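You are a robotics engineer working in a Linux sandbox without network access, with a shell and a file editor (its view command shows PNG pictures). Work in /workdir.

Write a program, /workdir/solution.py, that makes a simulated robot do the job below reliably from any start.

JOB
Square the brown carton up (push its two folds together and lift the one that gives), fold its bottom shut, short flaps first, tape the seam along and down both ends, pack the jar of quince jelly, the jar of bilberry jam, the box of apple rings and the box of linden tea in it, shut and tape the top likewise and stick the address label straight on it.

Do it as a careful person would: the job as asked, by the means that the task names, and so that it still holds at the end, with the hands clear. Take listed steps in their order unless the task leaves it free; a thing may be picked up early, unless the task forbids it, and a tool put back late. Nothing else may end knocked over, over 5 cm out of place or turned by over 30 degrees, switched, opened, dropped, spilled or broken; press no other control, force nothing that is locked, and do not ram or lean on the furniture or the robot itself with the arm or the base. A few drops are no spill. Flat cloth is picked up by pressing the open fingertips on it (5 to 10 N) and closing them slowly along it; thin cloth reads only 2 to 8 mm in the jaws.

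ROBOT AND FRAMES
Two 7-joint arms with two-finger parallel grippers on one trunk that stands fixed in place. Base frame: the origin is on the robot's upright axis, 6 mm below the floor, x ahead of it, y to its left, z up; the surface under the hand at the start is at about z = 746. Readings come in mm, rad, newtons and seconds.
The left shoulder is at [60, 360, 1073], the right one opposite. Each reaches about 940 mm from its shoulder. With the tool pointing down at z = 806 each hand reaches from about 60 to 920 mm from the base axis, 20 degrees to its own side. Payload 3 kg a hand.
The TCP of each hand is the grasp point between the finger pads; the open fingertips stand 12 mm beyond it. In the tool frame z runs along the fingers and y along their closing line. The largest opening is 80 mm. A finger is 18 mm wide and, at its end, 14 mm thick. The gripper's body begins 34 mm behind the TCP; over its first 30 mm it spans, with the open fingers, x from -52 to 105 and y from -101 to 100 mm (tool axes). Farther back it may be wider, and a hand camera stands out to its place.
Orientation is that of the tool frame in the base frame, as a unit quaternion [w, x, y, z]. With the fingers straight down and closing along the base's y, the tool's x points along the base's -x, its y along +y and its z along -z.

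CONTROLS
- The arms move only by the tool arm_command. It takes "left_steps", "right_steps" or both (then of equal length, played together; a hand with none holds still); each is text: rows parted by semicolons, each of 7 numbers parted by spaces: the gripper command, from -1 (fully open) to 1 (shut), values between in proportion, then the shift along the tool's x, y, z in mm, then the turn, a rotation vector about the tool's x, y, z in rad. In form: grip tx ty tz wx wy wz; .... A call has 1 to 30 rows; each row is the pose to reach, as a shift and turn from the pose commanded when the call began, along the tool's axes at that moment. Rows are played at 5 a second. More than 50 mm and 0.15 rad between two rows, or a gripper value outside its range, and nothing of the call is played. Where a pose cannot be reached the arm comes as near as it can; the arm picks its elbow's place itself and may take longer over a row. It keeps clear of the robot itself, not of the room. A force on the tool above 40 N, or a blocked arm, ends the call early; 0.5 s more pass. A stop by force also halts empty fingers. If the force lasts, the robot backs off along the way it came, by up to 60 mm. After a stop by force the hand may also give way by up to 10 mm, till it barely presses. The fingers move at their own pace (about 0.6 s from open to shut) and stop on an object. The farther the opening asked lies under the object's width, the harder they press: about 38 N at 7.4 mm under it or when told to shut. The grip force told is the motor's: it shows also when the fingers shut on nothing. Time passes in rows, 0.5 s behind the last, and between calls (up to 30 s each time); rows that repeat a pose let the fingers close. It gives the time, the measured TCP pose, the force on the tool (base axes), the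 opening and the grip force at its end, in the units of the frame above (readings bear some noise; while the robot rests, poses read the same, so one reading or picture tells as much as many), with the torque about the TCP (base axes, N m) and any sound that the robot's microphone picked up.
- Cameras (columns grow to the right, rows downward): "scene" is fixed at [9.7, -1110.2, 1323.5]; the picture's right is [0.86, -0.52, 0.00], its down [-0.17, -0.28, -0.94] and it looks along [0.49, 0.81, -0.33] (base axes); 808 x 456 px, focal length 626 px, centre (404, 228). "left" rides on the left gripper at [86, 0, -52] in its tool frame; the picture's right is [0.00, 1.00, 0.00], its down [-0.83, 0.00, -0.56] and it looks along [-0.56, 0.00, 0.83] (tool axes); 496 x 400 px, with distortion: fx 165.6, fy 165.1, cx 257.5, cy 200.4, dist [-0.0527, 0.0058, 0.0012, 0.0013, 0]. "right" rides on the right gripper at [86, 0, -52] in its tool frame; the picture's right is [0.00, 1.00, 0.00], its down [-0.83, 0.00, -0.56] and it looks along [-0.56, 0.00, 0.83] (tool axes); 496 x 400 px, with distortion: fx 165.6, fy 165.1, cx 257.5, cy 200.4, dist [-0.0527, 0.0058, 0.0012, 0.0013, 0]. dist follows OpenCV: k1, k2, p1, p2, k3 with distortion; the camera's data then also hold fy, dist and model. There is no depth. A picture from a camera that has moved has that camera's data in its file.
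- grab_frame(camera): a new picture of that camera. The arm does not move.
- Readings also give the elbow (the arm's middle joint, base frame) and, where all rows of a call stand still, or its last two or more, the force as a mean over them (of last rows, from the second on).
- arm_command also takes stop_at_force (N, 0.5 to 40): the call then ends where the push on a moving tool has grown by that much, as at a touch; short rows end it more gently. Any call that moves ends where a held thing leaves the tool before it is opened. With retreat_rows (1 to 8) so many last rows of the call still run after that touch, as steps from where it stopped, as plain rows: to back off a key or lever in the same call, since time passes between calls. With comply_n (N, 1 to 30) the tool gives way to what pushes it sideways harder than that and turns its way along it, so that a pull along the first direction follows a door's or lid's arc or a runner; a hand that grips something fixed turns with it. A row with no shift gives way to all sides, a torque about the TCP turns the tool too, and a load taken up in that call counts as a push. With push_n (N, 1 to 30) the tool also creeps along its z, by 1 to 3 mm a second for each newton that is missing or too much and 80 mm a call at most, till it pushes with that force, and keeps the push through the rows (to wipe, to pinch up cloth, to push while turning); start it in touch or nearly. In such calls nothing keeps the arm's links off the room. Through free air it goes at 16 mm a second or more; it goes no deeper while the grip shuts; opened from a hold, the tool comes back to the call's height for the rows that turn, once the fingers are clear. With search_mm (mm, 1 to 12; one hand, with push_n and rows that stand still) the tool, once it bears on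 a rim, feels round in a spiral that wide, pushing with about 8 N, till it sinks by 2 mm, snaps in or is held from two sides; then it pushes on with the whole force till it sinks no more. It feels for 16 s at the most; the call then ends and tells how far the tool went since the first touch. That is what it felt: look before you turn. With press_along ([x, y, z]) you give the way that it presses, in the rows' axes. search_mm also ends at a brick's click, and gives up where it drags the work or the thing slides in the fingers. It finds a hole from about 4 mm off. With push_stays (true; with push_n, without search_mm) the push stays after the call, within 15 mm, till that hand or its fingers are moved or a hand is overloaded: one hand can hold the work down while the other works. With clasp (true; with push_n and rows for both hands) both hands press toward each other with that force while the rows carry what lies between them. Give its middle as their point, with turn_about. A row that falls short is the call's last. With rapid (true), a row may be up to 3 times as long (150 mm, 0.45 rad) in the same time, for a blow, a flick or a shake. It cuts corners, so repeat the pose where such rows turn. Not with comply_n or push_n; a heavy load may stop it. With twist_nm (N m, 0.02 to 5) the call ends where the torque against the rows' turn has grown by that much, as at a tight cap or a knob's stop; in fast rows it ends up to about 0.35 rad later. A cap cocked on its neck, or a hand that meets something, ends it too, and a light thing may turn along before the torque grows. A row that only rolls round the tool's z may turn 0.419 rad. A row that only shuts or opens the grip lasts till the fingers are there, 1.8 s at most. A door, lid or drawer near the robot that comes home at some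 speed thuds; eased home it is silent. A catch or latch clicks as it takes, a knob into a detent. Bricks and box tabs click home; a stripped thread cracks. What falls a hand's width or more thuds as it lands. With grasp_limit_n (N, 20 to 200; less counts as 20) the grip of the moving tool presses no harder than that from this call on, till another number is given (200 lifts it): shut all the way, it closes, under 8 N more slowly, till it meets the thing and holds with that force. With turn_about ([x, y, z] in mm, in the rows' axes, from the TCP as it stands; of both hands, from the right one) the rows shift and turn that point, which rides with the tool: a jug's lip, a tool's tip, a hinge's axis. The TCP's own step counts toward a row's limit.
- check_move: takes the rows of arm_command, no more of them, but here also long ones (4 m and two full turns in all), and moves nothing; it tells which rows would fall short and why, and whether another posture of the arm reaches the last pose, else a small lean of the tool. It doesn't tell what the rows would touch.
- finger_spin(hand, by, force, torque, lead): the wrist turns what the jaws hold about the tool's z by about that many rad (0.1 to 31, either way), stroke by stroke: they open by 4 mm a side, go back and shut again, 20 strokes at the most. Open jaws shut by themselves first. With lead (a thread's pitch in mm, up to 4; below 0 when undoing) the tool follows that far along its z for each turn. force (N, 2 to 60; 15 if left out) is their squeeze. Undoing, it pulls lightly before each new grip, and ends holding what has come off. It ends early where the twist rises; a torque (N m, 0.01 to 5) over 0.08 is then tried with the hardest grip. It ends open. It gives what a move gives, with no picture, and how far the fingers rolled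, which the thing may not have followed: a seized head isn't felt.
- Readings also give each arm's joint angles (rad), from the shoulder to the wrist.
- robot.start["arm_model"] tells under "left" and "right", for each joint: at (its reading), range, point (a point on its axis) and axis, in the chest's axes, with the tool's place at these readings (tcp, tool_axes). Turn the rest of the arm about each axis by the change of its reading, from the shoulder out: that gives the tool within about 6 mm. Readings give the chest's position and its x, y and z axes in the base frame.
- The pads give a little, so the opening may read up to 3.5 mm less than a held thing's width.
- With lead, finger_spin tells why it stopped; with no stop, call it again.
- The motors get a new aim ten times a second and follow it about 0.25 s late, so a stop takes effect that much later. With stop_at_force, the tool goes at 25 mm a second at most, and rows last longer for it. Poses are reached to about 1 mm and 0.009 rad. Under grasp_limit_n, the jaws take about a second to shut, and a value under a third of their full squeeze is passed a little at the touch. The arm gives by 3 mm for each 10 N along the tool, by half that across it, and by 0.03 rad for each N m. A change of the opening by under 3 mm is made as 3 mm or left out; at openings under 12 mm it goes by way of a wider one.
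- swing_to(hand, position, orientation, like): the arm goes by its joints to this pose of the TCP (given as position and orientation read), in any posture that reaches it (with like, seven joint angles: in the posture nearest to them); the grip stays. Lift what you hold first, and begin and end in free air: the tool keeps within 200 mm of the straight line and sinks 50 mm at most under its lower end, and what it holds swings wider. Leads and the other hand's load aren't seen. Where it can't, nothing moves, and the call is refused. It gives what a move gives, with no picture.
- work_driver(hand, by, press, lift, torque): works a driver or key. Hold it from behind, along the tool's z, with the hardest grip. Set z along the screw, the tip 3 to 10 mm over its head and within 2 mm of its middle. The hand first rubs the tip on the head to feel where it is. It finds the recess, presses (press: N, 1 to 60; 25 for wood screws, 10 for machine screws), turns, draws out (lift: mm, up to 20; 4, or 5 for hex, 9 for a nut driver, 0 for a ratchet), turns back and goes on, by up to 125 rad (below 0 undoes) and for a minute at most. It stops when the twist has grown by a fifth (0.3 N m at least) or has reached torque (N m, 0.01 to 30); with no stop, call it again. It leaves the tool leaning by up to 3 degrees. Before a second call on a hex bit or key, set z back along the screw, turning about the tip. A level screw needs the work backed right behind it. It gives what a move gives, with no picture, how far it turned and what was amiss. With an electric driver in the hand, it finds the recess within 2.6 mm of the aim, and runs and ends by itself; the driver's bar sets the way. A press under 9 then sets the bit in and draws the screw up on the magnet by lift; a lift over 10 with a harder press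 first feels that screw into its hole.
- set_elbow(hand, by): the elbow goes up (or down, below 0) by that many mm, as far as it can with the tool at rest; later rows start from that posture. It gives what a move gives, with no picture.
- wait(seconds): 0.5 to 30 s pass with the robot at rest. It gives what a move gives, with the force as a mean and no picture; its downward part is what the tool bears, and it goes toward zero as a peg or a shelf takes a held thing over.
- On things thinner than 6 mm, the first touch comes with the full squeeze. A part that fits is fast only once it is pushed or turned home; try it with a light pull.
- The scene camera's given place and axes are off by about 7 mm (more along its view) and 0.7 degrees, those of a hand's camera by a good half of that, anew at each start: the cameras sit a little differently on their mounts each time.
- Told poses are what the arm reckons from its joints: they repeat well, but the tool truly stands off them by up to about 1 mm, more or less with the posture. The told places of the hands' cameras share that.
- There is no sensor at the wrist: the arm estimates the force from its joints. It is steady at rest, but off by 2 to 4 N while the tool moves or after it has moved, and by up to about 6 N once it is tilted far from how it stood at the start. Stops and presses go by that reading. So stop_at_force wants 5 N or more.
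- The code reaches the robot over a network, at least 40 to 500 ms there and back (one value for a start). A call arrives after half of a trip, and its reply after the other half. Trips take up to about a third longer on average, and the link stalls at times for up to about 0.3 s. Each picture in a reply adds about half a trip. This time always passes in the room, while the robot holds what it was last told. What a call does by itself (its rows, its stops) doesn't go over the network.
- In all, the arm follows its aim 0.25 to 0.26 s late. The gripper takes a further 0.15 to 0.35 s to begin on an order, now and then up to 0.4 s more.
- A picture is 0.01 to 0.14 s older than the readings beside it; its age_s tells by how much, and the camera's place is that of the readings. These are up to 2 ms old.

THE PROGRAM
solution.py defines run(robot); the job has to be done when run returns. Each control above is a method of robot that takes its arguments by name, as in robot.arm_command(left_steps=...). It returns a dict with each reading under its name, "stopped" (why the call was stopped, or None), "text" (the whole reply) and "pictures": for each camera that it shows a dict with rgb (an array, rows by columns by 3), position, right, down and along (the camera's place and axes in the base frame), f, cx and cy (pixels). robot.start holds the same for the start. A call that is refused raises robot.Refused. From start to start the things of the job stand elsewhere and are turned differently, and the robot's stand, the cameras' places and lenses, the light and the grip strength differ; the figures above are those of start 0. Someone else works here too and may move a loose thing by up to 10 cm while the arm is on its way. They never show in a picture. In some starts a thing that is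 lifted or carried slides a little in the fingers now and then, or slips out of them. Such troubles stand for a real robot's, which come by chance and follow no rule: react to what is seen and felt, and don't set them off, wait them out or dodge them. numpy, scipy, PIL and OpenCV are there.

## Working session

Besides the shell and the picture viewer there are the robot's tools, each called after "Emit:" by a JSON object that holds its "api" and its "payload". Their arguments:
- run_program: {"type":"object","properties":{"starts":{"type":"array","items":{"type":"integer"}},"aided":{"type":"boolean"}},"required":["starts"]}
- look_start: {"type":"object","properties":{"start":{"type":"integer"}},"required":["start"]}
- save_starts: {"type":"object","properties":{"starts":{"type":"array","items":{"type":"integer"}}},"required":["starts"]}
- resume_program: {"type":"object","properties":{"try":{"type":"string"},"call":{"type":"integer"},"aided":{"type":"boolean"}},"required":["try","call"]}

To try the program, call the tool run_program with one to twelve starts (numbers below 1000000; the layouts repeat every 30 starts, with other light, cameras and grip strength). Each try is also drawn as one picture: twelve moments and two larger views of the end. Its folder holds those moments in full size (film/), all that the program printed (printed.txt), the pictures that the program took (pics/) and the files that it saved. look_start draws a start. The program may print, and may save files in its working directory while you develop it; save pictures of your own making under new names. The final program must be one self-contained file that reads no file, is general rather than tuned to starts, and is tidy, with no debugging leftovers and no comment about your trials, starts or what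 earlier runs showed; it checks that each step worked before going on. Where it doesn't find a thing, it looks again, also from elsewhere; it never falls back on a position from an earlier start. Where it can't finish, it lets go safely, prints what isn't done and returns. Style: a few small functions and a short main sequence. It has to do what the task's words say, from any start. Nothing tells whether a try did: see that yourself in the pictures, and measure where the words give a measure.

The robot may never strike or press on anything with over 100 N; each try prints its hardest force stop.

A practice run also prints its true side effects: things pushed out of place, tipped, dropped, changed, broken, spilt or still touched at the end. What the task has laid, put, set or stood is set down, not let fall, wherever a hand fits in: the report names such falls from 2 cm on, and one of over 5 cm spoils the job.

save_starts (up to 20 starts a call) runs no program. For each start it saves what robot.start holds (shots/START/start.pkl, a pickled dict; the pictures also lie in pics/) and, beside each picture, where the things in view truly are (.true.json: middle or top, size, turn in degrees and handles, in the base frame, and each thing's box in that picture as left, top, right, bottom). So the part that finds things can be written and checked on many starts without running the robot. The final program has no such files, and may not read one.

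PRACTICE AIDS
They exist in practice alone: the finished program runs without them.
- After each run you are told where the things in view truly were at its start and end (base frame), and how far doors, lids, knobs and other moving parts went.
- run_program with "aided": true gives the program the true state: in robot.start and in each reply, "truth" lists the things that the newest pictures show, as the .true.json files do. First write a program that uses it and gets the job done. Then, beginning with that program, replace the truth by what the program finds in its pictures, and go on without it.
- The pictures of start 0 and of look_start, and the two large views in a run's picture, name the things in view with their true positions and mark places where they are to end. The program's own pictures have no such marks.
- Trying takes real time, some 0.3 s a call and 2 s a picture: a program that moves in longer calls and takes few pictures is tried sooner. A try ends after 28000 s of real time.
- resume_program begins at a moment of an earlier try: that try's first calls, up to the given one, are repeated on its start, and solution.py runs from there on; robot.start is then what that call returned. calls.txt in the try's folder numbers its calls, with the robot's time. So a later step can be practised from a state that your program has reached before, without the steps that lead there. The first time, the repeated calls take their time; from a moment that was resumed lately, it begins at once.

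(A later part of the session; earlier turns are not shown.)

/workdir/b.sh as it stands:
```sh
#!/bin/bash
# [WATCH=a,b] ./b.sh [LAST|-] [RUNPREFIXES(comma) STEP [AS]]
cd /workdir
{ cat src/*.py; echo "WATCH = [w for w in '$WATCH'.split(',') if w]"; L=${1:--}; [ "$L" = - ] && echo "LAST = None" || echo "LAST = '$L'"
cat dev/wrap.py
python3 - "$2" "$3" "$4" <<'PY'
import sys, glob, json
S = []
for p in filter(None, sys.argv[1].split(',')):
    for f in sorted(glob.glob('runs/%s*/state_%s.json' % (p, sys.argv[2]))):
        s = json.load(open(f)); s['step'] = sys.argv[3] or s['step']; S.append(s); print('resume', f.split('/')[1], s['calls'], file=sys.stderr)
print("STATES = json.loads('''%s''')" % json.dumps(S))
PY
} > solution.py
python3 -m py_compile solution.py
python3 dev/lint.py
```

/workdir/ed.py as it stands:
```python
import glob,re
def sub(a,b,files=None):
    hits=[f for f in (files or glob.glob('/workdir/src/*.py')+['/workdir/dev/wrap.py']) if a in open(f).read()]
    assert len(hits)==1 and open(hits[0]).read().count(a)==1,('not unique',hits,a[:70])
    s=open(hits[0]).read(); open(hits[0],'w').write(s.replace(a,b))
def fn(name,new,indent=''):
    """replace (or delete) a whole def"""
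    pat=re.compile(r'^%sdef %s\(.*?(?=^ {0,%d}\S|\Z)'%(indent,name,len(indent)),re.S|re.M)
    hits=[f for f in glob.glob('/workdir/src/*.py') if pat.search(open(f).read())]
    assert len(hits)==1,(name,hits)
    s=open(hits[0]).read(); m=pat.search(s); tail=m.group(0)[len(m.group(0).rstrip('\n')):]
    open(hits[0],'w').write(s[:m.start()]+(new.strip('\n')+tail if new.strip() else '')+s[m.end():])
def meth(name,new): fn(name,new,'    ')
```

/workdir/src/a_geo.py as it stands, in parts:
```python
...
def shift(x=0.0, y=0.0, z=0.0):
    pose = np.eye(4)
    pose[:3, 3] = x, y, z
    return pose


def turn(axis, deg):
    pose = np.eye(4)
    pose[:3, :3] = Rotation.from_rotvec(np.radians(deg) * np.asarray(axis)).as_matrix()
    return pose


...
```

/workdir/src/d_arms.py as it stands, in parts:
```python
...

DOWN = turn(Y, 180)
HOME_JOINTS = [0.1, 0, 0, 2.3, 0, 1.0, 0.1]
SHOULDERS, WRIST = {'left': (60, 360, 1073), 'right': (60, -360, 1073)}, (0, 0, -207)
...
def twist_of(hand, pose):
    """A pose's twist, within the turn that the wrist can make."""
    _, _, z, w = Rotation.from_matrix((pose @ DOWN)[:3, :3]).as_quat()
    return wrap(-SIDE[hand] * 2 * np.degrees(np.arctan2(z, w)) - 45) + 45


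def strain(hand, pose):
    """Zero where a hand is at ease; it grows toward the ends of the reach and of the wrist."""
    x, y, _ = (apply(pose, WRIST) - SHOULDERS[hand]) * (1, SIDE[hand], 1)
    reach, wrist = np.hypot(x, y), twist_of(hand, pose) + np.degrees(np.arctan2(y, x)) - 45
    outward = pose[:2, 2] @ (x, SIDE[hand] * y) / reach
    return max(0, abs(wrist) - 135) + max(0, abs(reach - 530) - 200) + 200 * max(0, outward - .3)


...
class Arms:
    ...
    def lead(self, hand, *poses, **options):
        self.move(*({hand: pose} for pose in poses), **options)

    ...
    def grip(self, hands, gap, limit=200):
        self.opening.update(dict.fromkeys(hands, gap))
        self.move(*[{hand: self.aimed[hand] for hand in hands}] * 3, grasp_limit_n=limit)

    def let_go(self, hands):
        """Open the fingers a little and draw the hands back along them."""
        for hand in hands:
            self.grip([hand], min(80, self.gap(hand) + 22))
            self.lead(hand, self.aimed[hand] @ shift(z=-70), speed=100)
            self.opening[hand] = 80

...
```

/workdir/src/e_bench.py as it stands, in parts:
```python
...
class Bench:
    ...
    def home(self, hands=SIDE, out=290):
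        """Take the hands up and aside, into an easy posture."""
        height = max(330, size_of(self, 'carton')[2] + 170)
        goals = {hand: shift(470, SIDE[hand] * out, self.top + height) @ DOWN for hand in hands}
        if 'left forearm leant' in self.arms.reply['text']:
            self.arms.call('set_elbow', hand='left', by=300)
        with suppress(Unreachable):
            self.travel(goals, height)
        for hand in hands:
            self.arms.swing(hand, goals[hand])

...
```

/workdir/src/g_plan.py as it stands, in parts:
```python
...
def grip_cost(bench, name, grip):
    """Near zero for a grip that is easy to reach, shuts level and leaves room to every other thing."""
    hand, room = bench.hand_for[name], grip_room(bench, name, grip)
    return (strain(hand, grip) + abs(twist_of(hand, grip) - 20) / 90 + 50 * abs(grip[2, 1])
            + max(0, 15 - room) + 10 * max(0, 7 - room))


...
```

```bash
cd /workdir && python3 - <<'E'
from ed import *
sub("""    return (strain(hand, grip) + abs(twist_of(hand, grip) - 20) / 90 + 50 * abs(grip[2, 1])
            + max(0, 15 - room) + 10 * max(0, 7 - room))""",
"""    return (max(strain(hand, grip), strain(hand, grip @ DRAWN_BACK)) + abs(twist_of(hand, grip) - 20) / 90
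            + 50 * abs(grip[2, 1]) + max(0, 15 - room) + 10 * max(0, 7 - room))""")
sub("""            self.lead(hand, self.aimed[hand] @ shift(z=-70), speed=100)
""","""            with suppress(Unreachable):
                self.lead(hand, self.aimed[hand] @ DRAWN_BACK, speed=100)
""")
sub("DOWN = turn(Y, 180)\n","DOWN, DRAWN_BACK = turn(Y, 180), shift(z=-70)\n")
E
./b.sh
```

```text
(no output)
```

Emit:
{"api": "run_program", "payload": {"starts": [57,59,63,46,74,77,78,80,81,83,85,86], "aided": true}}

```text
start 57: the program ran to its end; ended at 1352 s after 647 calls; force stops 0; side effects: none; picture: runs/086_start57/film.png
truly, at the start (base frame, mm): jar of quince jelly middle [572.0, 381.0, 776.0], turned 12.0 degrees; brown carton inside top [616.0, 38.0, 834.0], turned -91.0 degrees; jar of bilberry jam middle [439.0, -158.0, 776.0], turned 94.0 degrees; box of apple rings middle [740.0, -323.0, 765.0], turned -144.0 degrees; box of linden tea middle [469.0, 52.0, 763.0], turned 103.0 degrees; address label middle [769.0, 268.0, 820.0], turned -133.0 degrees; brown carton back bottom flap middle [563.0, -131.0, 757.0], turned to 0.0 degrees (shut 90.0, open 0.0); brown carton right bottom flap middle [566.0, -166.0, 750.0], turned to -0.0 degrees (shut 90.0, open 0.0); brown carton back wall middle [657.0, -133.0, 757.0], turned to 178.0 degrees (shut 90.0, open 0.0); brown carton right wall middle [656.0, -168.0, 750.0], turned to 2.0 degrees (shut 90.0, open 0.0); brown carton right top flap middle [746.0, -170.0, 750.0], turned to -0.0 degrees (shut 90.0, open 0.0); brown carton back top flap middle [751.0, -135.0, 757.0], turned to 0.0 degrees (shut 90.0, open 0.0); brown carton left bottom flap middle [572.0, 74.0, 754.0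], turned to 0.0 degrees (shut 90.0, open 0.0); brown carton front bottom flap middle [567.0, 39.0, 747.0], turned to 0.0 degrees (shut 90.0, open 0.0); brown carton left wall middle [662.0, 72.0, 754.0], turned to 2.0 degrees (shut 90.0, open 0.0); label feeder middle [788.0, 251.0, 783.0], turned -133.0 degrees
truly, at the end (base frame, mm): brown carton middle [560.0, 88.0, 797.0], turned 0.0 degrees; address label middle [554.0, 37.0, 850.0], turned -96.0 degrees; brown carton front top flap middle [560.0, 44.0, 848.0], turned to 89.8 degrees (shut 90.0, open 0.0); brown carton back top flap middle [566.0, -43.0, 848.0], turned to 89.8 degrees (shut 90.0, open 0.0); brown carton back wall middle [566.0, -86.0, 798.0], turned to 92.3 degrees (shut 90.0, open 0.0); brown carton left top flap middle [485.0, 3.0, 844.0], turned to 89.7 degrees (shut 90.0, open 0.0); brown carton left wall middle [441.0, 1.0, 798.0], turned to 87.7 degrees (shut 90.0, open 0.0); blue tape gun middle [654.0, -507.0, 774.0], turned 12.0 degrees; brown carton back bottom flap middle [566.0, -43.0, 747.0], turned to 90.0 degrees (shut 90.0, open 0.0); label feeder middle [788.0, 251.0, 783.0], turned -133.0 degrees
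truly, parts that move: brown carton back bottom flap turns from 90 (shut) to 0 (open) degrees: 0 at the start, -1.5 to 90.3 on the way, 90 at the end; brown carton right bottom flap turns from 90 (shut) to 0 (open) degrees: -0 at the start, -0 to 93.3 on the way, 89.7 at the end; brown carton back wall turns from 90 (shut) to 0 (open) degrees: 178 at the start, 85 to 178 on the way, 92.3 at the end; brown carton right wall turns from 90 (shut) to 0 (open) degrees: 2 at the start, 2 to 95 on the way, 87.7 at the end; brown carton right top flap turns from 90 (shut) to 0 (open) degrees: -0 at the start, -0 to 92.4 on the way, 89.7 at the end; brown carton back top flap turns from 90 (shut) to 0 (open) degrees: 0 at the start, -0.1 to 90.3 on the way, 89.8 at the end; brown carton left bottom flap turns from 90 (shut) to 0 (open) degrees: 0 at the start, 0 to 90 on the way, 89.7 at the end; brown carton front bottom flap turns from 90 (shut) to 0 (open) degrees: 0 at the start, -2.5 to 90.3 on the way, 90 at the end

start 59: the program ran to its end; ended at 902 s after 452 calls; force stops 0; side effects: none; picture: runs/086_start59/film.png
truly, at the start (base frame, mm): jar of quince jelly middle [781.0, 180.0, 772.0], turned -47.0 degrees; brown carton inside top [504.0, 88.0, 829.0], turned -100.0 degrees; jar of bilberry jam middle [763.0, -151.0, 772.0], turned 106.0 degrees; box of apple rings middle [460.0, -288.0, 761.0], turned -100.0 degrees; box of linden tea middle [525.0, 306.0, 759.0], turned 132.0 degrees; address label middle [806.0, 325.0, 816.0], turned -112.0 degrees; brown carton left bottom flap middle [465.0, 131.0, 750.0], turned to 0.0 degrees (shut 90.0, open 0.0); brown carton left wall middle [554.0, 115.0, 750.0], turned to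 2.0 degrees (shut 90.0, open 0.0); brown carton front bottom flap middle [455.0, 97.0, 743.0], turned to 0.0 degrees (shut 90.0, open 0.0); brown carton back top flap middle [609.0, -104.0, 752.0], turned to 0.0 degrees (shut 90.0, open 0.0); brown carton right top flap middle [599.0, -138.0, 746.0], turned to -0.0 degrees (shut 90.0, open 0.0); brown carton back wall middle [517.0, -87.0, 752.0], turned to 178.0 degrees (shut 90.0, open 0.0); brown carton right wall middle [511.0, -122.0, 746.0], turned to 2.0 degrees (shut 90.0, open 0.0); brown carton left top flap middle [642.0, 99.0, 750.0], turned to 0.0 degrees (shut 90.0, open 0.0); brown carton back bottom flap middle [425.0, -70.0, 752.0], turned to 0.0 degrees (shut 90.0, open 0.0); brown carton right bottom flap middle [422.0, -105.0, 746.0], turned to -0.0 degrees (shut 90.0, open 0.0)
truly, at the end (base frame, mm): brown carton middle [629.0, 2.0, 793.0], turned -91.0 degrees; jar of quince jelly middle [578.0, 2.0, 775.0], turned -22.0 degrees; brown carton inside top [542.0, 4.0, 749.0], turned -91.0 degrees; jar of bilberry jam middle [802.0, -74.0, 772.0], turned 107.0 degrees; box of apple rings middle [571.0, 78.0, 768.0], turned -91.0 degrees; box of linden tea middle [566.0, -72.0, 766.0], turned 89.0 degrees; address label middle [806.0, 325.0, 816.0], turned -112.0 degrees; brown carton right top flap middle [541.0, -121.0, 883.0], turned to 0.0 degrees (shut 90.0, open 0.0); brown carton left top flap middle [544.0, 122.0, 883.0], turned to -0.0 degrees (shut 90.0, open 0.0); brown carton right wall middle [540.0, -121.0, 793.0], turned to 87.8 degrees (shut 90.0, open 0.0); brown carton left wall middle [544.0, 122.0, 793.0], turned to 87.8 degrees (shut 90.0, open 0.0); brown carton back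 top flap middle [455.0, -1.0, 887.0], turned to -0.1 degrees (shut 90.0, open 0.0); brown carton front top flap middle [629.0, 2.0, 887.0], turned to 0.3 degrees (shut 90.0, open 0.0); blue tape gun middle [679.0, -392.0, 770.0], turned 5.0 degrees; brown carton right bottom flap middle [540.0, -78.0, 746.0], turned to 89.7 degrees (shut 90.0, open 0.0); brown carton left bottom flap middle [545.0, 79.0, 746.0], turned to 89.7 degrees (shut 90.0, open 0.0)
truly, parts that move: brown carton left bottom flap turns from 90 (shut) to 0 (open) degrees: 0 at the start, 0 to 90 on the way, 89.7 at the end; brown carton left wall turns from 90 (shut) to 0 (open) degrees: 2 at the start, 2 to 95 on the way, 87.8 at the end; brown carton front bottom flap turns from 90 (shut) to 0 (open) degrees: 0 at the start, -2.1 to 90.3 on the way, 90 at the end; brown carton back top flap turns from 90 (shut) to 0 (open) degrees: 0 at the start, -0.2 to 1.2 on the way, -0.1 at the end; brown carton right top flap turns from 90 (shut) to 0 (open) degrees: -0 at the start, -0 to -0 on the way, 0 at the end; brown carton back wall turns from 90 (shut) to 0 (open) degrees: 178 at the start, 85 to 178 on the way, 92.2 at the end; brown carton right wall turns from 90 (shut) to 0 (open) degrees: 2 at the start, 2 to 95 on the way, 87.8 at the end; brown carton left top flap turns from 90 (shut) to 0 (open) degrees: 0 at the start, 0 to 0 on the way, -0 at the end
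FAILED pack

start 63: the program ran to its end; ended at 1448 s after 643 calls; force stops 0; side effects: none; picture: runs/086_start63/film.png
truly, at the start (base frame, mm): brown carton middle [459.0, 113.0, 739.0], turned -50.0 degrees; jar of quince jelly middle [467.0, 343.0, 768.0], turned -24.0 degrees; brown carton inside top [424.0, 85.0, 826.0], turned -50.0 degrees; jar of bilberry jam middle [405.0, -140.0, 768.0], turned 23.0 degrees; box of apple rings middle [357.0, -263.0, 757.0], turned -89.0 degrees; box of linden tea middle [497.0, 453.0, 755.0], turned 68.0 degrees; address label middle [650.0, 348.0, 812.0], turned -81.0 degrees; brown carton left top flap middle [505.0, 198.0, 746.0], turned to 0.0 degrees (shut 90.0, open 0.0); label feeder middle [675.0, 352.0, 775.0], turned -81.0 degrees; brown carton front top flap middle [531.0, 174.0, 739.0], turned to 0.0 degrees (shut 90.0, open 0.0); brown carton back bottom flap middle [496.0, -77.0, 749.0], turned to 0.0 degrees (shut 90.0, open 0.0); brown carton left wall middle [436.0, 140.0, 746.0], turned to 2.0 degrees (shut 90.0, open 0.0); brown carton right bottom flap middle [521.0, -102.0, 742.0], turned to -0.0 degrees (shut 90.0, open 0.0); brown carton back wall middle [568.0, -17.0, 749.0], turned to 178.0 degrees (shut 90.0, open 0.0); brown carton right wall middle [591.0, -44.0, 742.0], turned to 2.0 degrees (shut 90.0, open 0.0); brown carton back top flap middle [640.0, 43.0, 749.0], turned to 0.0 degrees (shut 90.0, open 0.0)
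truly, at the end (base frame, mm): brown carton middle [510.0, 98.0, 790.0], turned 0.0 degrees; address label middle [514.0, 54.0, 842.0], turned -89.0 degrees; blue tape gun middle [425.0, -411.0, 766.0], turned -8.0 degrees; brown carton front top flap middle [510.0, 55.0, 840.0], turned to 89.9 degrees (shut 90.0, open 0.0); brown carton back top flap middle [517.0, -32.0, 840.0], turned to 89.8 degrees (shut 90.0, open 0.0); brown carton back wall middle [517.0, -75.0, 790.0], turned to 92.3 degrees (shut 90.0, open 0.0); brown carton left top flap middle [435.0, 13.0, 837.0], turned to 89.7 degrees (shut 90.0, open 0.0); label feeder middle [675.0, 352.0, 775.0], turned -81.0 degrees; brown carton left wall middle [392.0, 11.0, 790.0], turned to 87.7 degrees (shut 90.0, open 0.0); brown carton back bottom flap middle [517.0, -32.0, 739.0], turned to 90.0 degrees (shut 90.0, open 0.0); brown carton right wall middle [635.0, 12.0, 790.0], turned to 87.7 degrees (shut 90.0, open 0.0)
truly, parts that move: brown carton left top flap turns from 90 (shut) to 0 (open) degrees: 0 at the start, 0 to 92.2 on the way, 89.7 at the end; brown carton front top flap turns from 90 (shut) to 0 (open) degrees: 0 at the start, -0.5 to 90.3 on the way, 89.9 at the end; brown carton back bottom flap turns from 90 (shut) to 0 (open) degrees: 0 at the start, -1.5 to 90.3 on the way, 90 at the end; brown carton left wall turns from 90 (shut) to 0 (open) degrees: 2 at the start, 2 to 94.6 on the way, 87.7 at the end; brown carton right bottom flap turns from 90 (shut) to 0 (open) degrees: -0 at the start, -0.1 to 92 on the way, 89.7 at the end; brown carton back wall turns from 90 (shut) to 0 (open) degrees: 178 at the start, 85.4 to 178 on the way, 92.3 at the end; brown carton right wall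 turns from 90 (shut) to 0 (open) degrees: 2 at the start, 2 to 94.6 on the way, 87.7 at the end; brown carton back top flap turns from 90 (shut) to 0 (open) degrees: 0 at the start, -0.2 to 90.3 on the way, 89.8 at the end

start 46: the program ran to its end; ended at 1332 s after 615 calls; force stops 0; side effects: none; picture: runs/086_start46/film.png
truly, at the start (base frame, mm): brown carton middle [610.0, 17.0, 743.0], turned -69.0 degrees; jar of quince jelly middle [649.0, 253.0, 772.0], turned 54.0 degrees; brown carton inside top [568.0, 1.0, 830.0], turned -69.0 degrees; jar of bilberry jam middle [835.0, -336.0, 772.0], turned -18.0 degrees; box of apple rings middle [695.0, -337.0, 761.0], turned -63.0 degrees; box of linden tea middle [543.0, 240.0, 759.0], turned 170.0 degrees; address label middle [785.0, 201.0, 816.0], turned -107.0 degrees; brown carton back bottom flap middle [582.0, -175.0, 753.0], turned to 0.0 degrees (shut 90.0, open 0.0); brown carton right bottom flap middle [598.0, -207.0, 746.0], turned to -0.0 degrees (shut 90.0, open 0.0); brown carton back wall middle [670.0, -142.0, 753.0], turned to 178.0 degrees (shut 90.0, open 0.0); brown carton right wall middle [682.0, -175.0, 746.0], turned to 2.0 degrees (shut 90.0, open 0.0); label feeder middle [810.0, 193.0, 779.0], turned -107.0 degrees; brown carton front bottom flap middle [522.0, -16.0, 743.0], turned to 0.0 degrees (shut 90.0, open 0.0); brown carton left top flap middle [681.0, 81.0, 750.0], turned to 0.0 degrees (shut 90.0, open 0.0); brown carton left bottom flap middle [513.0, 18.0, 750.0], turned to 0.0 degrees (shut 90.0, open 0.0); brown carton back top flap middle [758.0, -109.0, 753.0], turned to 0.0 degrees (shut 90.0, open 0.0)
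truly, at the end (base frame, mm): brown carton middle [601.0, 135.0, 793.0], turned 0.0 degrees; address label middle [600.0, 90.0, 846.0], turned -89.0 degrees; brown carton front top flap middle [601.0, 92.0, 844.0], turned to 90.0 degrees (shut 90.0, open 0.0); brown carton left top flap middle [525.0, 49.0, 840.0], turned to 89.7 degrees (shut 90.0, open 0.0); brown carton left wall middle [482.0, 48.0, 794.0], turned to 87.7 degrees (shut 90.0, open 0.0); brown carton back top flap middle [608.0, 5.0, 844.0], turned to 89.9 degrees (shut 90.0, open 0.0); brown carton back wall middle [608.0, -39.0, 794.0], turned to 92.3 degrees (shut 90.0, open 0.0)
truly, parts that move: brown carton back bottom flap turns from 90 (shut) to 0 (open) degrees: 0 at the start, -1.5 to 90.2 on the way, 90 at the end; brown carton right bottom flap turns from 90 (shut) to 0 (open) degrees: -0 at the start, -0 to 93.9 on the way, 89.7 at the end; brown carton back wall turns from 90 (shut) to 0 (open) degrees: 178 at the start, 85.3 to 178 on the way, 92.3 at the end; brown carton right wall turns from 90 (shut) to 0 (open) degrees: 2 at the start, 2 to 94.7 on the way, 87.7 at the end; brown carton front bottom flap turns from 90 (shut) to 0 (open) degrees: 0 at the start, -3.1 to 90.2 on the way, 90 at the end; brown carton left top flap turns from 90 (shut) to 0 (open) degrees: 0 at the start, 0 to 91 on the way, 89.7 at the end; brown carton left bottom flap turns from 90 (shut) to 0 (open) degrees: 0 at the start, 0 to 90.2 on the way, 89.7 at the end; brown carton back top flap turns from 90 (shut) to 0 (open) degrees: 0 at the start, -0.2 to 90.3 on the way, 89.9 at the end

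start 74: the program ran to its end; ended at 1391 s after 620 calls; force stops 0; side effects: none; picture: runs/086_start74/film.png
truly, at the start (base frame, mm): brown carton middle [433.0, 77.0, 733.0], turned -91.0 degrees; jar of quince jelly middle [694.0, 51.0, 762.0], turned -164.0 degrees; brown carton inside top [389.0, 78.0, 819.0], turned -91.0 degrees; jar of bilberry jam middle [546.0, -272.0, 762.0], turned 86.0 degrees; box of apple rings middle [349.0, -289.0, 751.0], turned 153.0 degrees; box of linden tea middle [582.0, 356.0, 749.0], turned 70.0 degrees; address label middle [747.0, 255.0, 806.0], turned -60.0 degrees; brown carton right top flap middle [519.0, -130.0, 736.0], turned to -0.0 degrees (shut 90.0, open 0.0); brown carton back top flap middle [523.0, -95.0, 742.0], turned to 0.0 degrees (shut 90.0, open 0.0); brown carton right wall middle [429.0, -128.0, 736.0], turned to 2.0 degrees (shut 90.0, open 0.0); brown carton back wall middle [430.0, -93.0, 742.0], turned to 178.0 degrees (shut 90.0, open 0.0); brown carton left wall middle [434.0, 112.0, 740.0], turned to 2.0 degrees (shut 90.0, open 0.0); brown carton left top flap middle [524.0, 110.0, 740.0], turned to 0.0 degrees (shut 90.0, open 0.0); brown carton left bottom flap middle [344.0, 114.0, 740.0], turned to 0.0 degrees (shut 90.0, open 0.0); blue tape gun middle [508.0, -455.0, 760.0], turned -15.0 degrees; brown carton front top flap middle [527.0, 75.0, 733.0], turned to 0.0 degrees (shut 90.0, open 0.0)
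truly, at the end (base frame, mm): brown carton middle [507.0, 91.0, 783.0], turned 0.0 degrees; address label middle [512.0, 45.0, 837.0], turned -89.0 degrees; brown carton front top flap middle [507.0, 49.0, 835.0], turned to 89.6 degrees (shut 90.0, open 0.0); brown carton back top flap middle [514.0, -39.0, 836.0], turned to 89.6 degrees (shut 90.0, open 0.0); brown carton back wall middle [514.0, -83.0, 786.0], turned to 92.3 degrees (shut 90.0, open 0.0); blue tape gun middle [517.0, -451.0, 760.0], turned -13.0 degrees; brown carton left top flap middle [432.0, 6.0, 831.0], turned to 89.7 degrees (shut 90.0, open 0.0); brown carton right top flap middle [589.0, 3.0, 831.0], turned to 89.7 degrees (shut 90.0, open 0.0); brown carton left wall middle [388.0, 4.0, 784.0], turned to 87.7 degrees (shut 90.0, open 0.0); label feeder middle [770.0, 268.0, 768.0], turned -60.0 degrees; brown carton right wall middle [632.0, 4.0, 784.0], turned to 87.7 degrees (shut 90.0, open 0.0)
truly, parts that move: brown carton right top flap turns from 90 (shut) to 0 (open) degrees: -0 at the start, -0.1 to 93.6 on the way, 89.7 at the end; brown carton back top flap turns from 90 (shut) to 0 (open) degrees: 0 at the start, -0.4 to 90.3 on the way, 89.6 at the end; brown carton right wall turns from 90 (shut) to 0 (open) degrees: 2 at the start, 2 to 94.5 on the way, 87.7 at the end; brown carton back wall turns from 90 (shut) to 0 (open) degrees: 178 at the start, 85.5 to 178 on the way, 92.3 at the end; brown carton left wall turns from 90 (shut) to 0 (open) degrees: 2 at the start, 2 to 94.5 on the way, 87.7 at the end; brown carton left top flap turns from 90 (shut) to 0 (open) degrees: 0 at the start, 0 to 91.2 on the way, 89.7 at the end; brown carton left bottom flap turns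 from 90 (shut) to 0 (open) degrees: 0 at the start, 0 to 90 on the way, 89.7 at the end; brown carton front top flap turns from 90 (shut) to 0 (open) degrees: 0 at the start, -1.9 to 90.3 on the way, 89.6 at the end

start 77: the program ran to its end; ended at 1474 s after 640 calls; force stops 0; side effects: none; picture: runs/086_start77/film.png
truly, at the start (base frame, mm): jar of quince jelly middle [442.0, 380.0, 768.0], turned 6.0 degrees; brown carton inside top [428.0, 164.0, 826.0], turned -90.0 degrees; jar of bilberry jam middle [525.0, -184.0, 768.0], turned 118.0 degrees; box of apple rings middle [432.0, -187.0, 757.0], turned -88.0 degrees; box of linden tea middle [397.0, 471.0, 755.0], turned -126.0 degrees; address label middle [628.0, 380.0, 812.0], turned -58.0 degrees; brown carton back top flap middle [567.0, -5.0, 749.0], turned to 0.0 degrees (shut 90.0, open 0.0); brown carton back wall middle [473.0, -6.0, 749.0], turned to 178.0 degrees (shut 90.0, open 0.0); leaflet middle [896.0, -10.0, 870.0], turned -89.0 degrees; brown carton front top flap middle [566.0, 164.0, 739.0], turned to 0.0 degrees (shut 90.0, open 0.0); brown carton left bottom flap middle [382.0, 199.0, 746.0], turned to 0.0 degrees (shut 90.0, open 0.0); brown carton back bottom flap middle [379.0, -7.0, 749.0], turned to 0.0 degrees (shut 90.0, open 0.0); brown carton right bottom flap middle [384.0, -42.0, 742.0], turned to -0.0 degrees (shut 90.0, open 0.0); brown carton left top flap middle [562.0, 200.0, 746.0], turned to 0.0 degrees (shut 90.0, open 0.0); brown carton left wall middle [472.0, 199.0, 746.0], turned to 2.0 degrees (shut 90.0, open 0.0); brown carton front bottom flap middle [378.0, 163.0, 739.0], turned to 0.0 degrees (shut 90.0, open 0.0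)
truly, at the end (base frame, mm): brown carton middle [480.0, 97.0, 790.0], turned -1.0 degrees; address label middle [484.0, 51.0, 842.0], turned -90.0 degrees; brown carton front top flap middle [479.0, 54.0, 840.0], turned to 90.0 degrees (shut 90.0, open 0.0); blue tape gun middle [596.0, -349.0, 766.0], turned 22.0 degrees; brown carton back top flap middle [484.0, -34.0, 840.0], turned to 89.9 degrees (shut 90.0, open 0.0); brown carton back wall middle [483.0, -77.0, 790.0], turned to 92.3 degrees (shut 90.0, open 0.0); label feeder middle [650.0, 394.0, 775.0], turned -58.0 degrees; brown carton left top flap middle [403.0, 13.0, 837.0], turned to 89.7 degrees (shut 90.0, open 0.0); brown carton right top flap middle [560.0, 7.0, 837.0], turned to 89.7 degrees (shut 90.0, open 0.0); brown carton left wall middle [360.0, 12.0, 790.0], turned to 87.7 degrees (shut 90.0, open 0.0); brown carton right wall middle [604.0, 8.0, 790.0], turned to 87.7 degrees (shut 90.0, open 0.0)
truly, parts that move: brown carton back top flap turns from 90 (shut) to 0 (open) degrees: 0 at the start, -0.7 to 90.3 on the way, 89.9 at the end; brown carton back wall turns from 90 (shut) to 0 (open) degrees: 178 at the start, 85.5 to 178 on the way, 92.3 at the end; brown carton front top flap turns from 90 (shut) to 0 (open) degrees: 0 at the start, -2.1 to 90.3 on the way, 90 at the end; brown carton left bottom flap turns from 90 (shut) to 0 (open) degrees: 0 at the start, 0 to 90 on the way, 89.7 at the end; brown carton back bottom flap turns from 90 (shut) to 0 (open) degrees: 0 at the start, -1.5 to 90.3 on the way, 90 at the end; brown carton right bottom flap turns from 90 (shut) to 0 (open) degrees: -0 at the start, -0 to 93.2 on the way, 89.7 at the end; brown carton left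 top flap turns from 90 (shut) to 0 (open) degrees: 0 at the start, 0 to 91.4 on the way, 89.7 at the end; brown carton left wall turns from 90 (shut) to 0 (open) degrees: 2 at the start, 2 to 94.5 on the way, 87.7 at the end

start 78: the program ran to its end; ended at 1352 s after 619 calls; force stops 1, the hardest at 40 N; side effects: none; picture: runs/086_start78/film.png
truly, at the start (base frame, mm): brown carton middle [476.0, 29.0, 752.0], turned -85.0 degrees; jar of quince jelly middle [398.0, 298.0, 781.0], turned 101.0 degrees; brown carton inside top [431.0, 25.0, 838.0], turned -85.0 degrees; jar of bilberry jam middle [459.0, -304.0, 781.0], turned 0.0 degrees; box of apple rings middle [367.0, -352.0, 770.0], turned 75.0 degrees; box of linden tea middle [487.0, 275.0, 768.0], turned 41.0 degrees; address label middle [591.0, 269.0, 825.0], turned -85.0 degrees; label feeder middle [617.0, 271.0, 787.0], turned -85.0 degrees; brown carton right top flap middle [583.0, -168.0, 755.0], turned to -0.0 degrees (shut 90.0, open 0.0); brown carton back top flap middle [583.0, -133.0, 761.0], turned to 0.0 degrees (shut 90.0, open 0.0); brown carton right wall middle [493.0, -176.0, 755.0], turned to 2.0 degrees (shut 90.0, open 0.0); brown carton back wall middle [490.0, -141.0, 761.0], turned to 178.0 degrees (shut 90.0, open 0.0); brown carton right bottom flap middle [403.0, -183.0, 755.0], turned to -0.0 degrees (shut 90.0, open 0.0); blue tape gun middle [551.0, -465.0, 779.0], turned 10.0 degrees; brown carton back bottom flap middle [396.0, -149.0, 761.0], turned to 0.0 degrees (shut 90.0, open 0.0); brown carton left top flap middle [563.0, 71.0, 758.0], turned to 0.0 degrees (shut 90.0, open 0.0)
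truly, at the end (base frame, mm): brown carton middle [450.0, 38.0, 802.0], turned 0.0 degrees; address label middle [450.0, -5.0, 855.0], turned -90.0 degrees; brown carton back top flap middle [457.0, -92.0, 853.0], turned to 89.9 degrees (shut 90.0, open 0.0); brown carton back wall middle [457.0, -135.0, 802.0], turned to 92.3 degrees (shut 90.0, open 0.0); label feeder middle [617.0, 271.0, 787.0], turned -85.0 degrees; brown carton right top flap middle [532.0, -50.0, 849.0], turned to 89.7 degrees (shut 90.0, open 0.0); brown carton left top flap middle [375.0, -47.0, 849.0], turned to 89.7 degrees (shut 90.0, open 0.0); blue tape gun middle [557.0, -460.0, 779.0], turned 10.0 degrees; brown carton front top flap middle [450.0, -5.0, 853.0], turned to 90.0 degrees (shut 90.0, open 0.0); brown carton back bottom flap middle [457.0, -92.0, 752.0], turned to 90.0 degrees (shut 90.0, open 0.0); brown carton left wall middle [332.0, -49.0, 802.0], turned to 87.7 degrees (shut 90.0, open 0.0)
truly, parts that move: brown carton right top flap turns from 90 (shut) to 0 (open) degrees: -0 at the start, -0 to 92.5 on the way, 89.7 at the end; brown carton back top flap turns from 90 (shut) to 0 (open) degrees: 0 at the start, -1.6 to 90.3 on the way, 89.9 at the end; brown carton right wall turns from 90 (shut) to 0 (open) degrees: 2 at the start, 2 to 95.1 on the way, 87.7 at the end; brown carton back wall turns from 90 (shut) to 0 (open) degrees: 178 at the start, 84.9 to 178 on the way, 92.3 at the end; brown carton right bottom flap turns from 90 (shut) to 0 (open) degrees: -0 at the start, -0 to 92.2 on the way, 89.7 at the end; brown carton back bottom flap turns from 90 (shut) to 0 (open) degrees: 0 at the start, -1.5 to 90.3 on the way, 90 at the end; brown carton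 left top flap turns from 90 (shut) to 0 (open) degrees: 0 at the start, 0 to 91.9 on the way, 89.7 at the end; brown carton front top flap turns from 90 (shut) to 0 (open) degrees: 0 at the start, -0.6 to 90.3 on the way, 90 at the end

start 80: the program ran to its end; ended at 1278 s after 629 calls; force stops 0; side effects: none; picture: runs/086_start80/film.png
truly, at the start (base frame, mm): brown carton middle [485.0, 90.0, 733.0], turned -89.0 degrees; jar of quince jelly middle [476.0, 442.0, 762.0], turned -51.0 degrees; brown carton inside top [441.0, 89.0, 820.0], turned -89.0 degrees; jar of bilberry jam middle [548.0, -239.0, 762.0], turned 100.0 degrees; box of apple rings middle [337.0, -258.0, 751.0], turned 111.0 degrees; box of linden tea middle [480.0, 304.0, 749.0], turned 47.0 degrees; address label middle [623.0, 317.0, 806.0], turned -82.0 degrees; brown carton back wall middle [488.0, -80.0, 743.0], turned to 178.0 degrees (shut 90.0, open 0.0); brown carton back top flap middle [582.0, -79.0, 743.0], turned to 0.0 degrees (shut 90.0, open 0.0); brown carton back bottom flap middle [394.0, -82.0, 743.0], turned to 0.0 degrees (shut 90.0, open 0.0); label feeder middle [649.0, 321.0, 769.0], turned -82.0 degrees; leaflet middle [771.0, 18.0, 864.0], turned -97.0 degrees; brown carton front top flap middle [579.0, 91.0, 733.0], turned to 0.0 degrees (shut 90.0, open 0.0); brown carton left wall middle [485.0, 125.0, 740.0], turned to 2.0 degrees (shut 90.0, open 0.0); brown carton front bottom flap middle [391.0, 88.0, 733.0], turned to 0.0 degrees (shut 90.0, open 0.0); brown carton left top flap middle [575.0, 126.0, 740.0], turned to 0.0 degrees (shut 90.0, open 0.0)
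truly, at the end (base frame, mm): brown carton middle [479.0, 79.0, 784.0], turned 0.0 degrees; address label middle [484.0, 35.0, 836.0], turned -89.0 degrees; brown carton back top flap middle [486.0, -51.0, 834.0], turned to 90.0 degrees (shut 90.0, open 0.0); brown carton back wall middle [486.0, -95.0, 784.0], turned to 92.3 degrees (shut 90.0, open 0.0); brown carton front top flap middle [479.0, 36.0, 834.0], turned to 90.0 degrees (shut 90.0, open 0.0); blue tape gun middle [582.0, -402.0, 760.0], turned 21.0 degrees; label feeder middle [649.0, 321.0, 769.0], turned -82.0 degrees; brown carton left top flap middle [404.0, -7.0, 831.0], turned to 89.7 degrees (shut 90.0, open 0.0); brown carton right top flap middle [561.0, -9.0, 831.0], turned to 89.7 degrees (shut 90.0, open 0.0); brown carton left wall middle [361.0, -9.0, 784.0], turned to 87.7 degrees (shut 90.0, open 0.0); brown carton right wall middle [604.0, -7.0, 784.0], turned to 87.7 degrees (shut 90.0, open 0.0)
truly, parts that move: brown carton back wall turns from 90 (shut) to 0 (open) degrees: 178 at the start, 85 to 178 on the way, 92.3 at the end; brown carton back top flap turns from 90 (shut) to 0 (open) degrees: 0 at the start, -0.1 to 90.3 on the way, 90 at the end; brown carton back bottom flap turns from 90 (shut) to 0 (open) degrees: 0 at the start, -1.5 to 90.3 on the way, 90 at the end; brown carton front top flap turns from 90 (shut) to 0 (open) degrees: 0 at the start, -0.2 to 90.3 on the way, 90 at the end; brown carton left wall turns from 90 (shut) to 0 (open) degrees: 2 at the start, 2 to 95 on the way, 87.7 at the end; brown carton front bottom flap turns from 90 (shut) to 0 (open) degrees: 0 at the start, -2.2 to 90.3 on the way, 90 at the end; brown carton left top flap turns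 from 90 (shut) to 0 (open) degrees: 0 at the start, 0 to 90.9 on the way, 89.7 at the end; brown carton left bottom flap turns from 90 (shut) to 0 (open) degrees: 0 at the start, 0 to 90 on the way, 89.7 at the end

start 81: the program ran to its end; ended at 1265 s after 633 calls; force stops 0; side effects: none; picture: runs/086_start81/film.png
truly, at the start (base frame, mm): brown carton middle [518.0, 54.0, 750.0], turned -95.0 degrees; jar of quince jelly middle [436.0, 308.0, 779.0], turned 138.0 degrees; brown carton inside top [474.0, 58.0, 837.0], turned -95.0 degrees; jar of bilberry jam middle [519.0, -285.0, 779.0], turned -165.0 degrees; box of apple rings middle [379.0, -296.0, 768.0], turned -99.0 degrees; box of linden tea middle [500.0, 223.0, 766.0], turned -88.0 degrees; address label middle [672.0, 272.0, 824.0], turned -95.0 degrees; brown carton back top flap middle [598.0, -123.0, 760.0], turned to 0.0 degrees (shut 90.0, open 0.0); label feeder middle [698.0, 270.0, 786.0], turned -95.0 degrees; brown carton right top flap middle [591.0, -158.0, 753.0], turned to -0.0 degrees (shut 90.0, open 0.0); brown carton back wall middle [504.0, -116.0, 760.0], turned to 178.0 degrees (shut 90.0, open 0.0); leaflet middle [894.0, -113.0, 881.0], turned -95.0 degrees; brown carton right wall middle [501.0, -151.0, 753.0], turned to 2.0 degrees (shut 90.0, open 0.0); brown carton left wall middle [521.0, 89.0, 757.0], turned to 2.0 degrees (shut 90.0, open 0.0); brown carton left bottom flap middle [432.0, 96.0, 757.0], turned to 0.0 degrees (shut 90.0, open 0.0); brown carton front top flap middle [612.0, 46.0, 750.0], turned to 0.0 degrees (shut 90.0, open 0.0)
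truly, at the end (base frame, mm): brown carton middle [500.0, 69.0, 801.0], turned 0.0 degrees; address label middle [504.0, 25.0, 853.0], turned -93.0 degrees; brown carton back top flap middle [507.0, -62.0, 852.0], turned to 90.0 degrees (shut 90.0, open 0.0); brown carton back wall middle [508.0, -105.0, 801.0], turned to 92.3 degrees (shut 90.0, open 0.0); blue tape gun middle [520.0, -439.0, 777.0], turned 1.0 degrees; brown carton front top flap middle [500.0, 26.0, 851.0], turned to 90.0 degrees (shut 90.0, open 0.0); brown carton left top flap middle [425.0, -17.0, 848.0], turned to 89.7 degrees (shut 90.0, open 0.0); brown carton right top flap middle [583.0, -19.0, 848.0], turned to 89.7 degrees (shut 90.0, open 0.0); label feeder middle [698.0, 270.0, 786.0], turned -95.0 degrees; brown carton left wall middle [382.0, -19.0, 801.0], turned to 87.7 degrees (shut 90.0, open 0.0); brown carton back bottom flap middle [507.0, -62.0, 750.0], turned to 90.0 degrees (shut 90.0, open 0.0); brown carton right wall middle [626.0, -17.0, 801.0], turned to 87.7 degrees (shut 90.0, open 0.0)
truly, parts that move: brown carton back top flap turns from 90 (shut) to 0 (open) degrees: 0 at the start, -0.1 to 90.3 on the way, 90 at the end; brown carton right top flap turns from 90 (shut) to 0 (open) degrees: -0 at the start, -0 to 92.9 on the way, 89.7 at the end; brown carton back wall turns from 90 (shut) to 0 (open) degrees: 178 at the start, 85 to 178 on the way, 92.3 at the end; brown carton right wall turns from 90 (shut) to 0 (open) degrees: 2 at the start, 2 to 95 on the way, 87.7 at the end; brown carton left wall turns from 90 (shut) to 0 (open) degrees: 2 at the start, 2 to 95 on the way, 87.7 at the end; brown carton left bottom flap turns from 90 (shut) to 0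 (open) degrees: 0 at the start, 0 to 90 on the way, 89.7 at the end; brown carton front top flap turns from 90 (shut) to 0 (open) degrees: 0 at the start, 0 to 90.3 on the way, 90 at the end; brown carton left top flap turns from 90 (shut) to 0 (open) degrees: 0 at the start, 0 to 91.6 on the way, 89.7 at the end

start 83: the program ran to its end; ended at 1296 s after 593 calls; force stops 0; side effects: none; picture: runs/086_start83/film.png
truly, at the start (base frame, mm): brown carton middle [456.0, 71.0, 748.0], turned -94.0 degrees; jar of quince jelly middle [319.0, 396.0, 777.0], turned -107.0 degrees; brown carton inside top [411.0, 74.0, 835.0], turned -94.0 degrees; jar of bilberry jam middle [553.0, -253.0, 777.0], turned -117.0 degrees; box of apple rings middle [335.0, -294.0, 766.0], turned -106.0 degrees; box of linden tea middle [699.0, 109.0, 764.0], turned -63.0 degrees; address label middle [517.0, 383.0, 822.0], turned -105.0 degrees; label feeder middle [542.0, 376.0, 784.0], turned -105.0 degrees; leaflet middle [763.0, -163.0, 879.0], turned -92.0 degrees; brown carton back top flap middle [538.0, -104.0, 758.0], turned to 0.0 degrees (shut 90.0, open 0.0); brown carton left wall middle [458.0, 106.0, 755.0], turned to 2.0 degrees (shut 90.0, open 0.0); brown carton right top flap middle [532.0, -139.0, 751.0], turned to -0.0 degrees (shut 90.0, open 0.0); brown carton left bottom flap middle [368.0, 112.0, 755.0], turned to 0.0 degrees (shut 90.0, open 0.0); brown carton left top flap middle [548.0, 101.0, 755.0], turned to 0.0 degrees (shut 90.0, open 0.0); brown carton back wall middle [445.0, -98.0, 758.0], turned to 178.0 degrees (shut 90.0, open 0.0); brown carton right wall middle [443.0, -133.0, 751.0], turned to 2.0 degrees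 (shut 90.0, open 0.0)
truly, at the end (base frame, mm): brown carton middle [498.0, 18.0, 799.0], turned 0.0 degrees; address label middle [504.0, -26.0, 852.0], turned -89.0 degrees; brown carton back top flap middle [505.0, -112.0, 850.0], turned to 89.5 degrees (shut 90.0, open 0.0); brown carton back wall middle [505.0, -156.0, 799.0], turned to 92.3 degrees (shut 90.0, open 0.0); label feeder middle [542.0, 376.0, 784.0], turned -105.0 degrees; brown carton left top flap middle [423.0, -67.0, 846.0], turned to 89.7 degrees (shut 90.0, open 0.0); blue tape gun middle [486.0, -411.0, 775.0], turned -1.0 degrees; brown carton right top flap middle [581.0, -70.0, 846.0], turned to 89.7 degrees (shut 90.0, open 0.0); brown carton front top flap middle [499.0, -25.0, 850.0], turned to 89.6 degrees (shut 90.0, open 0.0); brown carton left wall middle [380.0, -69.0, 799.0], turned to 87.7 degrees (shut 90.0, open 0.0); brown carton back bottom flap middle [505.0, -112.0, 748.0], turned to 90.0 degrees (shut 90.0, open 0.0); leaflet middle [763.0, -163.0, 879.0], turned -92.0 degrees
truly, parts that move: brown carton back top flap turns from 90 (shut) to 0 (open) degrees: 0 at the start, -1.2 to 90.3 on the way, 89.5 at the end; brown carton left wall turns from 90 (shut) to 0 (open) degrees: 2 at the start, 2 to 94.8 on the way, 87.7 at the end; brown carton right top flap turns from 90 (shut) to 0 (open) degrees: -0 at the start, -0 to 92.1 on the way, 89.7 at the end; brown carton left bottom flap turns from 90 (shut) to 0 (open) degrees: 0 at the start, 0 to 90 on the way, 89.7 at the end; brown carton left top flap turns from 90 (shut) to 0 (open) degrees: 0 at the start, 0 to 91.8 on the way, 89.7 at the end; brown carton back wall turns from 90 (shut) to 0 (open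) degrees: 178 at the start, 85.2 to 178 on the way, 92.3 at the end; brown carton right wall turns from 90 (shut) to 0 (open) degrees: 2 at the start, 2 to 94.8 on the way, 87.7 at the end; brown carton front top flap turns from 90 (shut) to 0 (open) degrees: 0 at the start, 0 to 90.3 on the way, 89.6 at the end

start 85: the program ran to its end; ended at 1287 s after 609 calls; force stops 0; side effects: none; picture: runs/086_start85/film.png
truly, at the start (base frame, mm): brown carton middle [527.0, 49.0, 745.0], turned -95.0 degrees; jar of quince jelly middle [786.0, 161.0, 775.0], turned -5.0 degrees; brown carton inside top [482.0, 52.0, 832.0], turned -95.0 degrees; jar of bilberry jam middle [511.0, -288.0, 775.0], turned 126.0 degrees; box of apple rings middle [416.0, -310.0, 764.0], turned -5.0 degrees; box of linden tea middle [580.0, 251.0, 762.0], turned -169.0 degrees; address label middle [687.0, 307.0, 819.0], turned -117.0 degrees; brown carton back top flap middle [606.0, -128.0, 755.0], turned to 0.0 degrees (shut 90.0, open 0.0); brown carton right top flap middle [599.0, -163.0, 748.0], turned to -0.0 degrees (shut 90.0, open 0.0); label feeder middle [710.0, 295.0, 781.0], turned -117.0 degrees; brown carton back wall middle [513.0, -121.0, 755.0], turned to 178.0 degrees (shut 90.0, open 0.0); brown carton right wall middle [510.0, -156.0, 748.0], turned to 2.0 degrees (shut 90.0, open 0.0); leaflet middle [894.0, -198.0, 876.0], turned -81.0 degrees; brown carton right bottom flap middle [420.0, -148.0, 748.0], turned to -0.0 degrees (shut 90.0, open 0.0); brown carton back bottom flap middle [419.0, -113.0, 755.0], turned to 0.0 degrees (shut 90.0, open 0.0); brown carton front top flap middle [620.0, 41.0, 745.0], turned to 0.0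 degrees (shut 90.0, open 0.0)
truly, at the end (base frame, mm): brown carton middle [520.0, 88.0, 796.0], turned 0.0 degrees; address label middle [520.0, 45.0, 849.0], turned -90.0 degrees; brown carton front top flap middle [520.0, 45.0, 847.0], turned to 90.0 degrees (shut 90.0, open 0.0); brown carton back top flap middle [526.0, -42.0, 847.0], turned to 89.9 degrees (shut 90.0, open 0.0); brown carton back wall middle [525.0, -85.0, 796.0], turned to 92.3 degrees (shut 90.0, open 0.0); blue tape gun middle [560.0, -468.0, 773.0], turned 7.0 degrees; brown carton left top flap middle [444.0, 4.0, 843.0], turned to 89.7 degrees (shut 90.0, open 0.0); label feeder middle [710.0, 295.0, 781.0], turned -117.0 degrees; brown carton left wall middle [401.0, 2.0, 796.0], turned to 87.7 degrees (shut 90.0, open 0.0); brown carton back bottom flap middle [526.0, -42.0, 745.0], turned to 90.0 degrees (shut 90.0, open 0.0)
truly, parts that move: brown carton back top flap turns from 90 (shut) to 0 (open) degrees: 0 at the start, -0.1 to 90.3 on the way, 89.9 at the end; brown carton right top flap turns from 90 (shut) to 0 (open) degrees: -0 at the start, -0 to 91.8 on the way, 89.7 at the end; brown carton back wall turns from 90 (shut) to 0 (open) degrees: 178 at the start, 85.3 to 178 on the way, 92.3 at the end; brown carton right wall turns from 90 (shut) to 0 (open) degrees: 2 at the start, 2 to 94.7 on the way, 87.7 at the end; brown carton right bottom flap turns from 90 (shut) to 0 (open) degrees: -0 at the start, -0 to 91 on the way, 89.7 at the end; brown carton back bottom flap turns from 90 (shut) to 0 (open) degrees: 0 at the start, -1.5 to 90.3 on the way, 90 at the end; brown carton front top flap turns from 90 (shut) to 0 (open) degrees: 0 at the start, 0 to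 90.3 on the way, 90 at the end; brown carton left wall turns from 90 (shut) to 0 (open) degrees: 2 at the start, 2 to 94.7 on the way, 87.7 at the end

start 86: the program ran to its end; ended at 1228 s after 571 calls; force stops 0; side effects: none; picture: runs/086_start86/film.png
truly, at the start (base frame, mm): brown carton middle [434.0, 13.0, 751.0], turned -88.0 degrees; jar of quince jelly middle [273.0, 203.0, 780.0], turned -103.0 degrees; brown carton inside top [390.0, 11.0, 837.0], turned -88.0 degrees; jar of bilberry jam middle [502.0, -353.0, 780.0], turned -4.0 degrees; box of apple rings middle [337.0, -351.0, 769.0], turned -92.0 degrees; box of linden tea middle [331.0, 304.0, 767.0], turned 148.0 degrees; address label middle [561.0, 247.0, 824.0], turned -88.0 degrees; brown carton back top flap middle [534.0, -154.0, 760.0], turned to 0.0 degrees (shut 90.0, open 0.0); brown carton right top flap middle [531.0, -189.0, 754.0], turned to -0.0 degrees (shut 90.0, open 0.0); brown carton back wall middle [440.0, -157.0, 760.0], turned to 178.0 degrees (shut 90.0, open 0.0); brown carton right wall middle [441.0, -192.0, 754.0], turned to 2.0 degrees (shut 90.0, open 0.0); label feeder middle [587.0, 248.0, 786.0], turned -88.0 degrees; brown carton back bottom flap middle [346.0, -160.0, 760.0], turned to 0.0 degrees (shut 90.0, open 0.0); brown carton right bottom flap middle [352.0, -195.0, 754.0], turned to -0.0 degrees (shut 90.0, open 0.0); brown carton front top flap middle [528.0, 16.0, 751.0], turned to 0.0 degrees (shut 90.0, open 0.0); brown carton left top flap middle [523.0, 51.0, 757.0], turned to 0.0 degrees (shut 90.0, open 0.0)
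truly, at the end (base frame, mm): brown carton middle [502.0, 149.0, 801.0], turned 6.0 degrees; address label middle [561.0, 247.0, 824.0], turned -88.0 degrees; brown carton front top flap middle [506.0, 115.0, 878.0], turned to 52.4 degrees (shut 90.0, open 0.0); blue tape gun middle [489.0, -290.0, 776.0], turned 13.0 degrees; label feeder middle [587.0, 248.0, 786.0], turned -88.0 degrees; brown carton left top flap middle [437.0, 56.0, 849.0], turned to 88.9 degrees (shut 90.0, open 0.0); brown carton right top flap middle [594.0, 70.0, 849.0], turned to 88.9 degrees (shut 90.0, open 0.0); brown carton back top flap middle [524.0, 11.0, 878.0], turned to 52.6 degrees (shut 90.0, open 0.0); brown carton left wall middle [394.0, 49.0, 801.0], turned to 87.7 degrees (shut 90.0, open 0.0); brown carton back wall middle [528.0, -23.0, 802.0], turned to 92.3 degrees (shut 90.0, open 0.0)
truly, parts that move: brown carton back top flap turns from 90 (shut) to 0 (open) degrees: 0 at the start, -1.7 to 90.3 on the way, 52.6 at the end; brown carton right top flap turns from 90 (shut) to 0 (open) degrees: -0 at the start, -0 to 93 on the way, 88.9 at the end; brown carton back wall turns from 90 (shut) to 0 (open) degrees: 178 at the start, 85.4 to 178 on the way, 92.3 at the end; brown carton right wall turns from 90 (shut) to 0 (open) degrees: 2 at the start, 2 to 94.6 on the way, 87.7 at the end; brown carton back bottom flap turns from 90 (shut) to 0 (open) degrees: 0 at the start, -1.5 to 90.3 on the way, 89.8 at the end; brown carton right bottom flap turns from 90 (shut) to 0 (open) degrees: -0 at the start, -0 to 92.5 on the way, 89.7 at the end; brown carton front top flap turns from 90 (shut) to 0 (open) degrees: 0 at the start, -1.3 to 90.3 on the way, 52.4 at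 the end; brown carton left top flap turns from 90 (shut) to 0 (open) degrees: 0 at the start, 0 to 91.6 on the way, 88.9 at the end
FAILED tape_top
```

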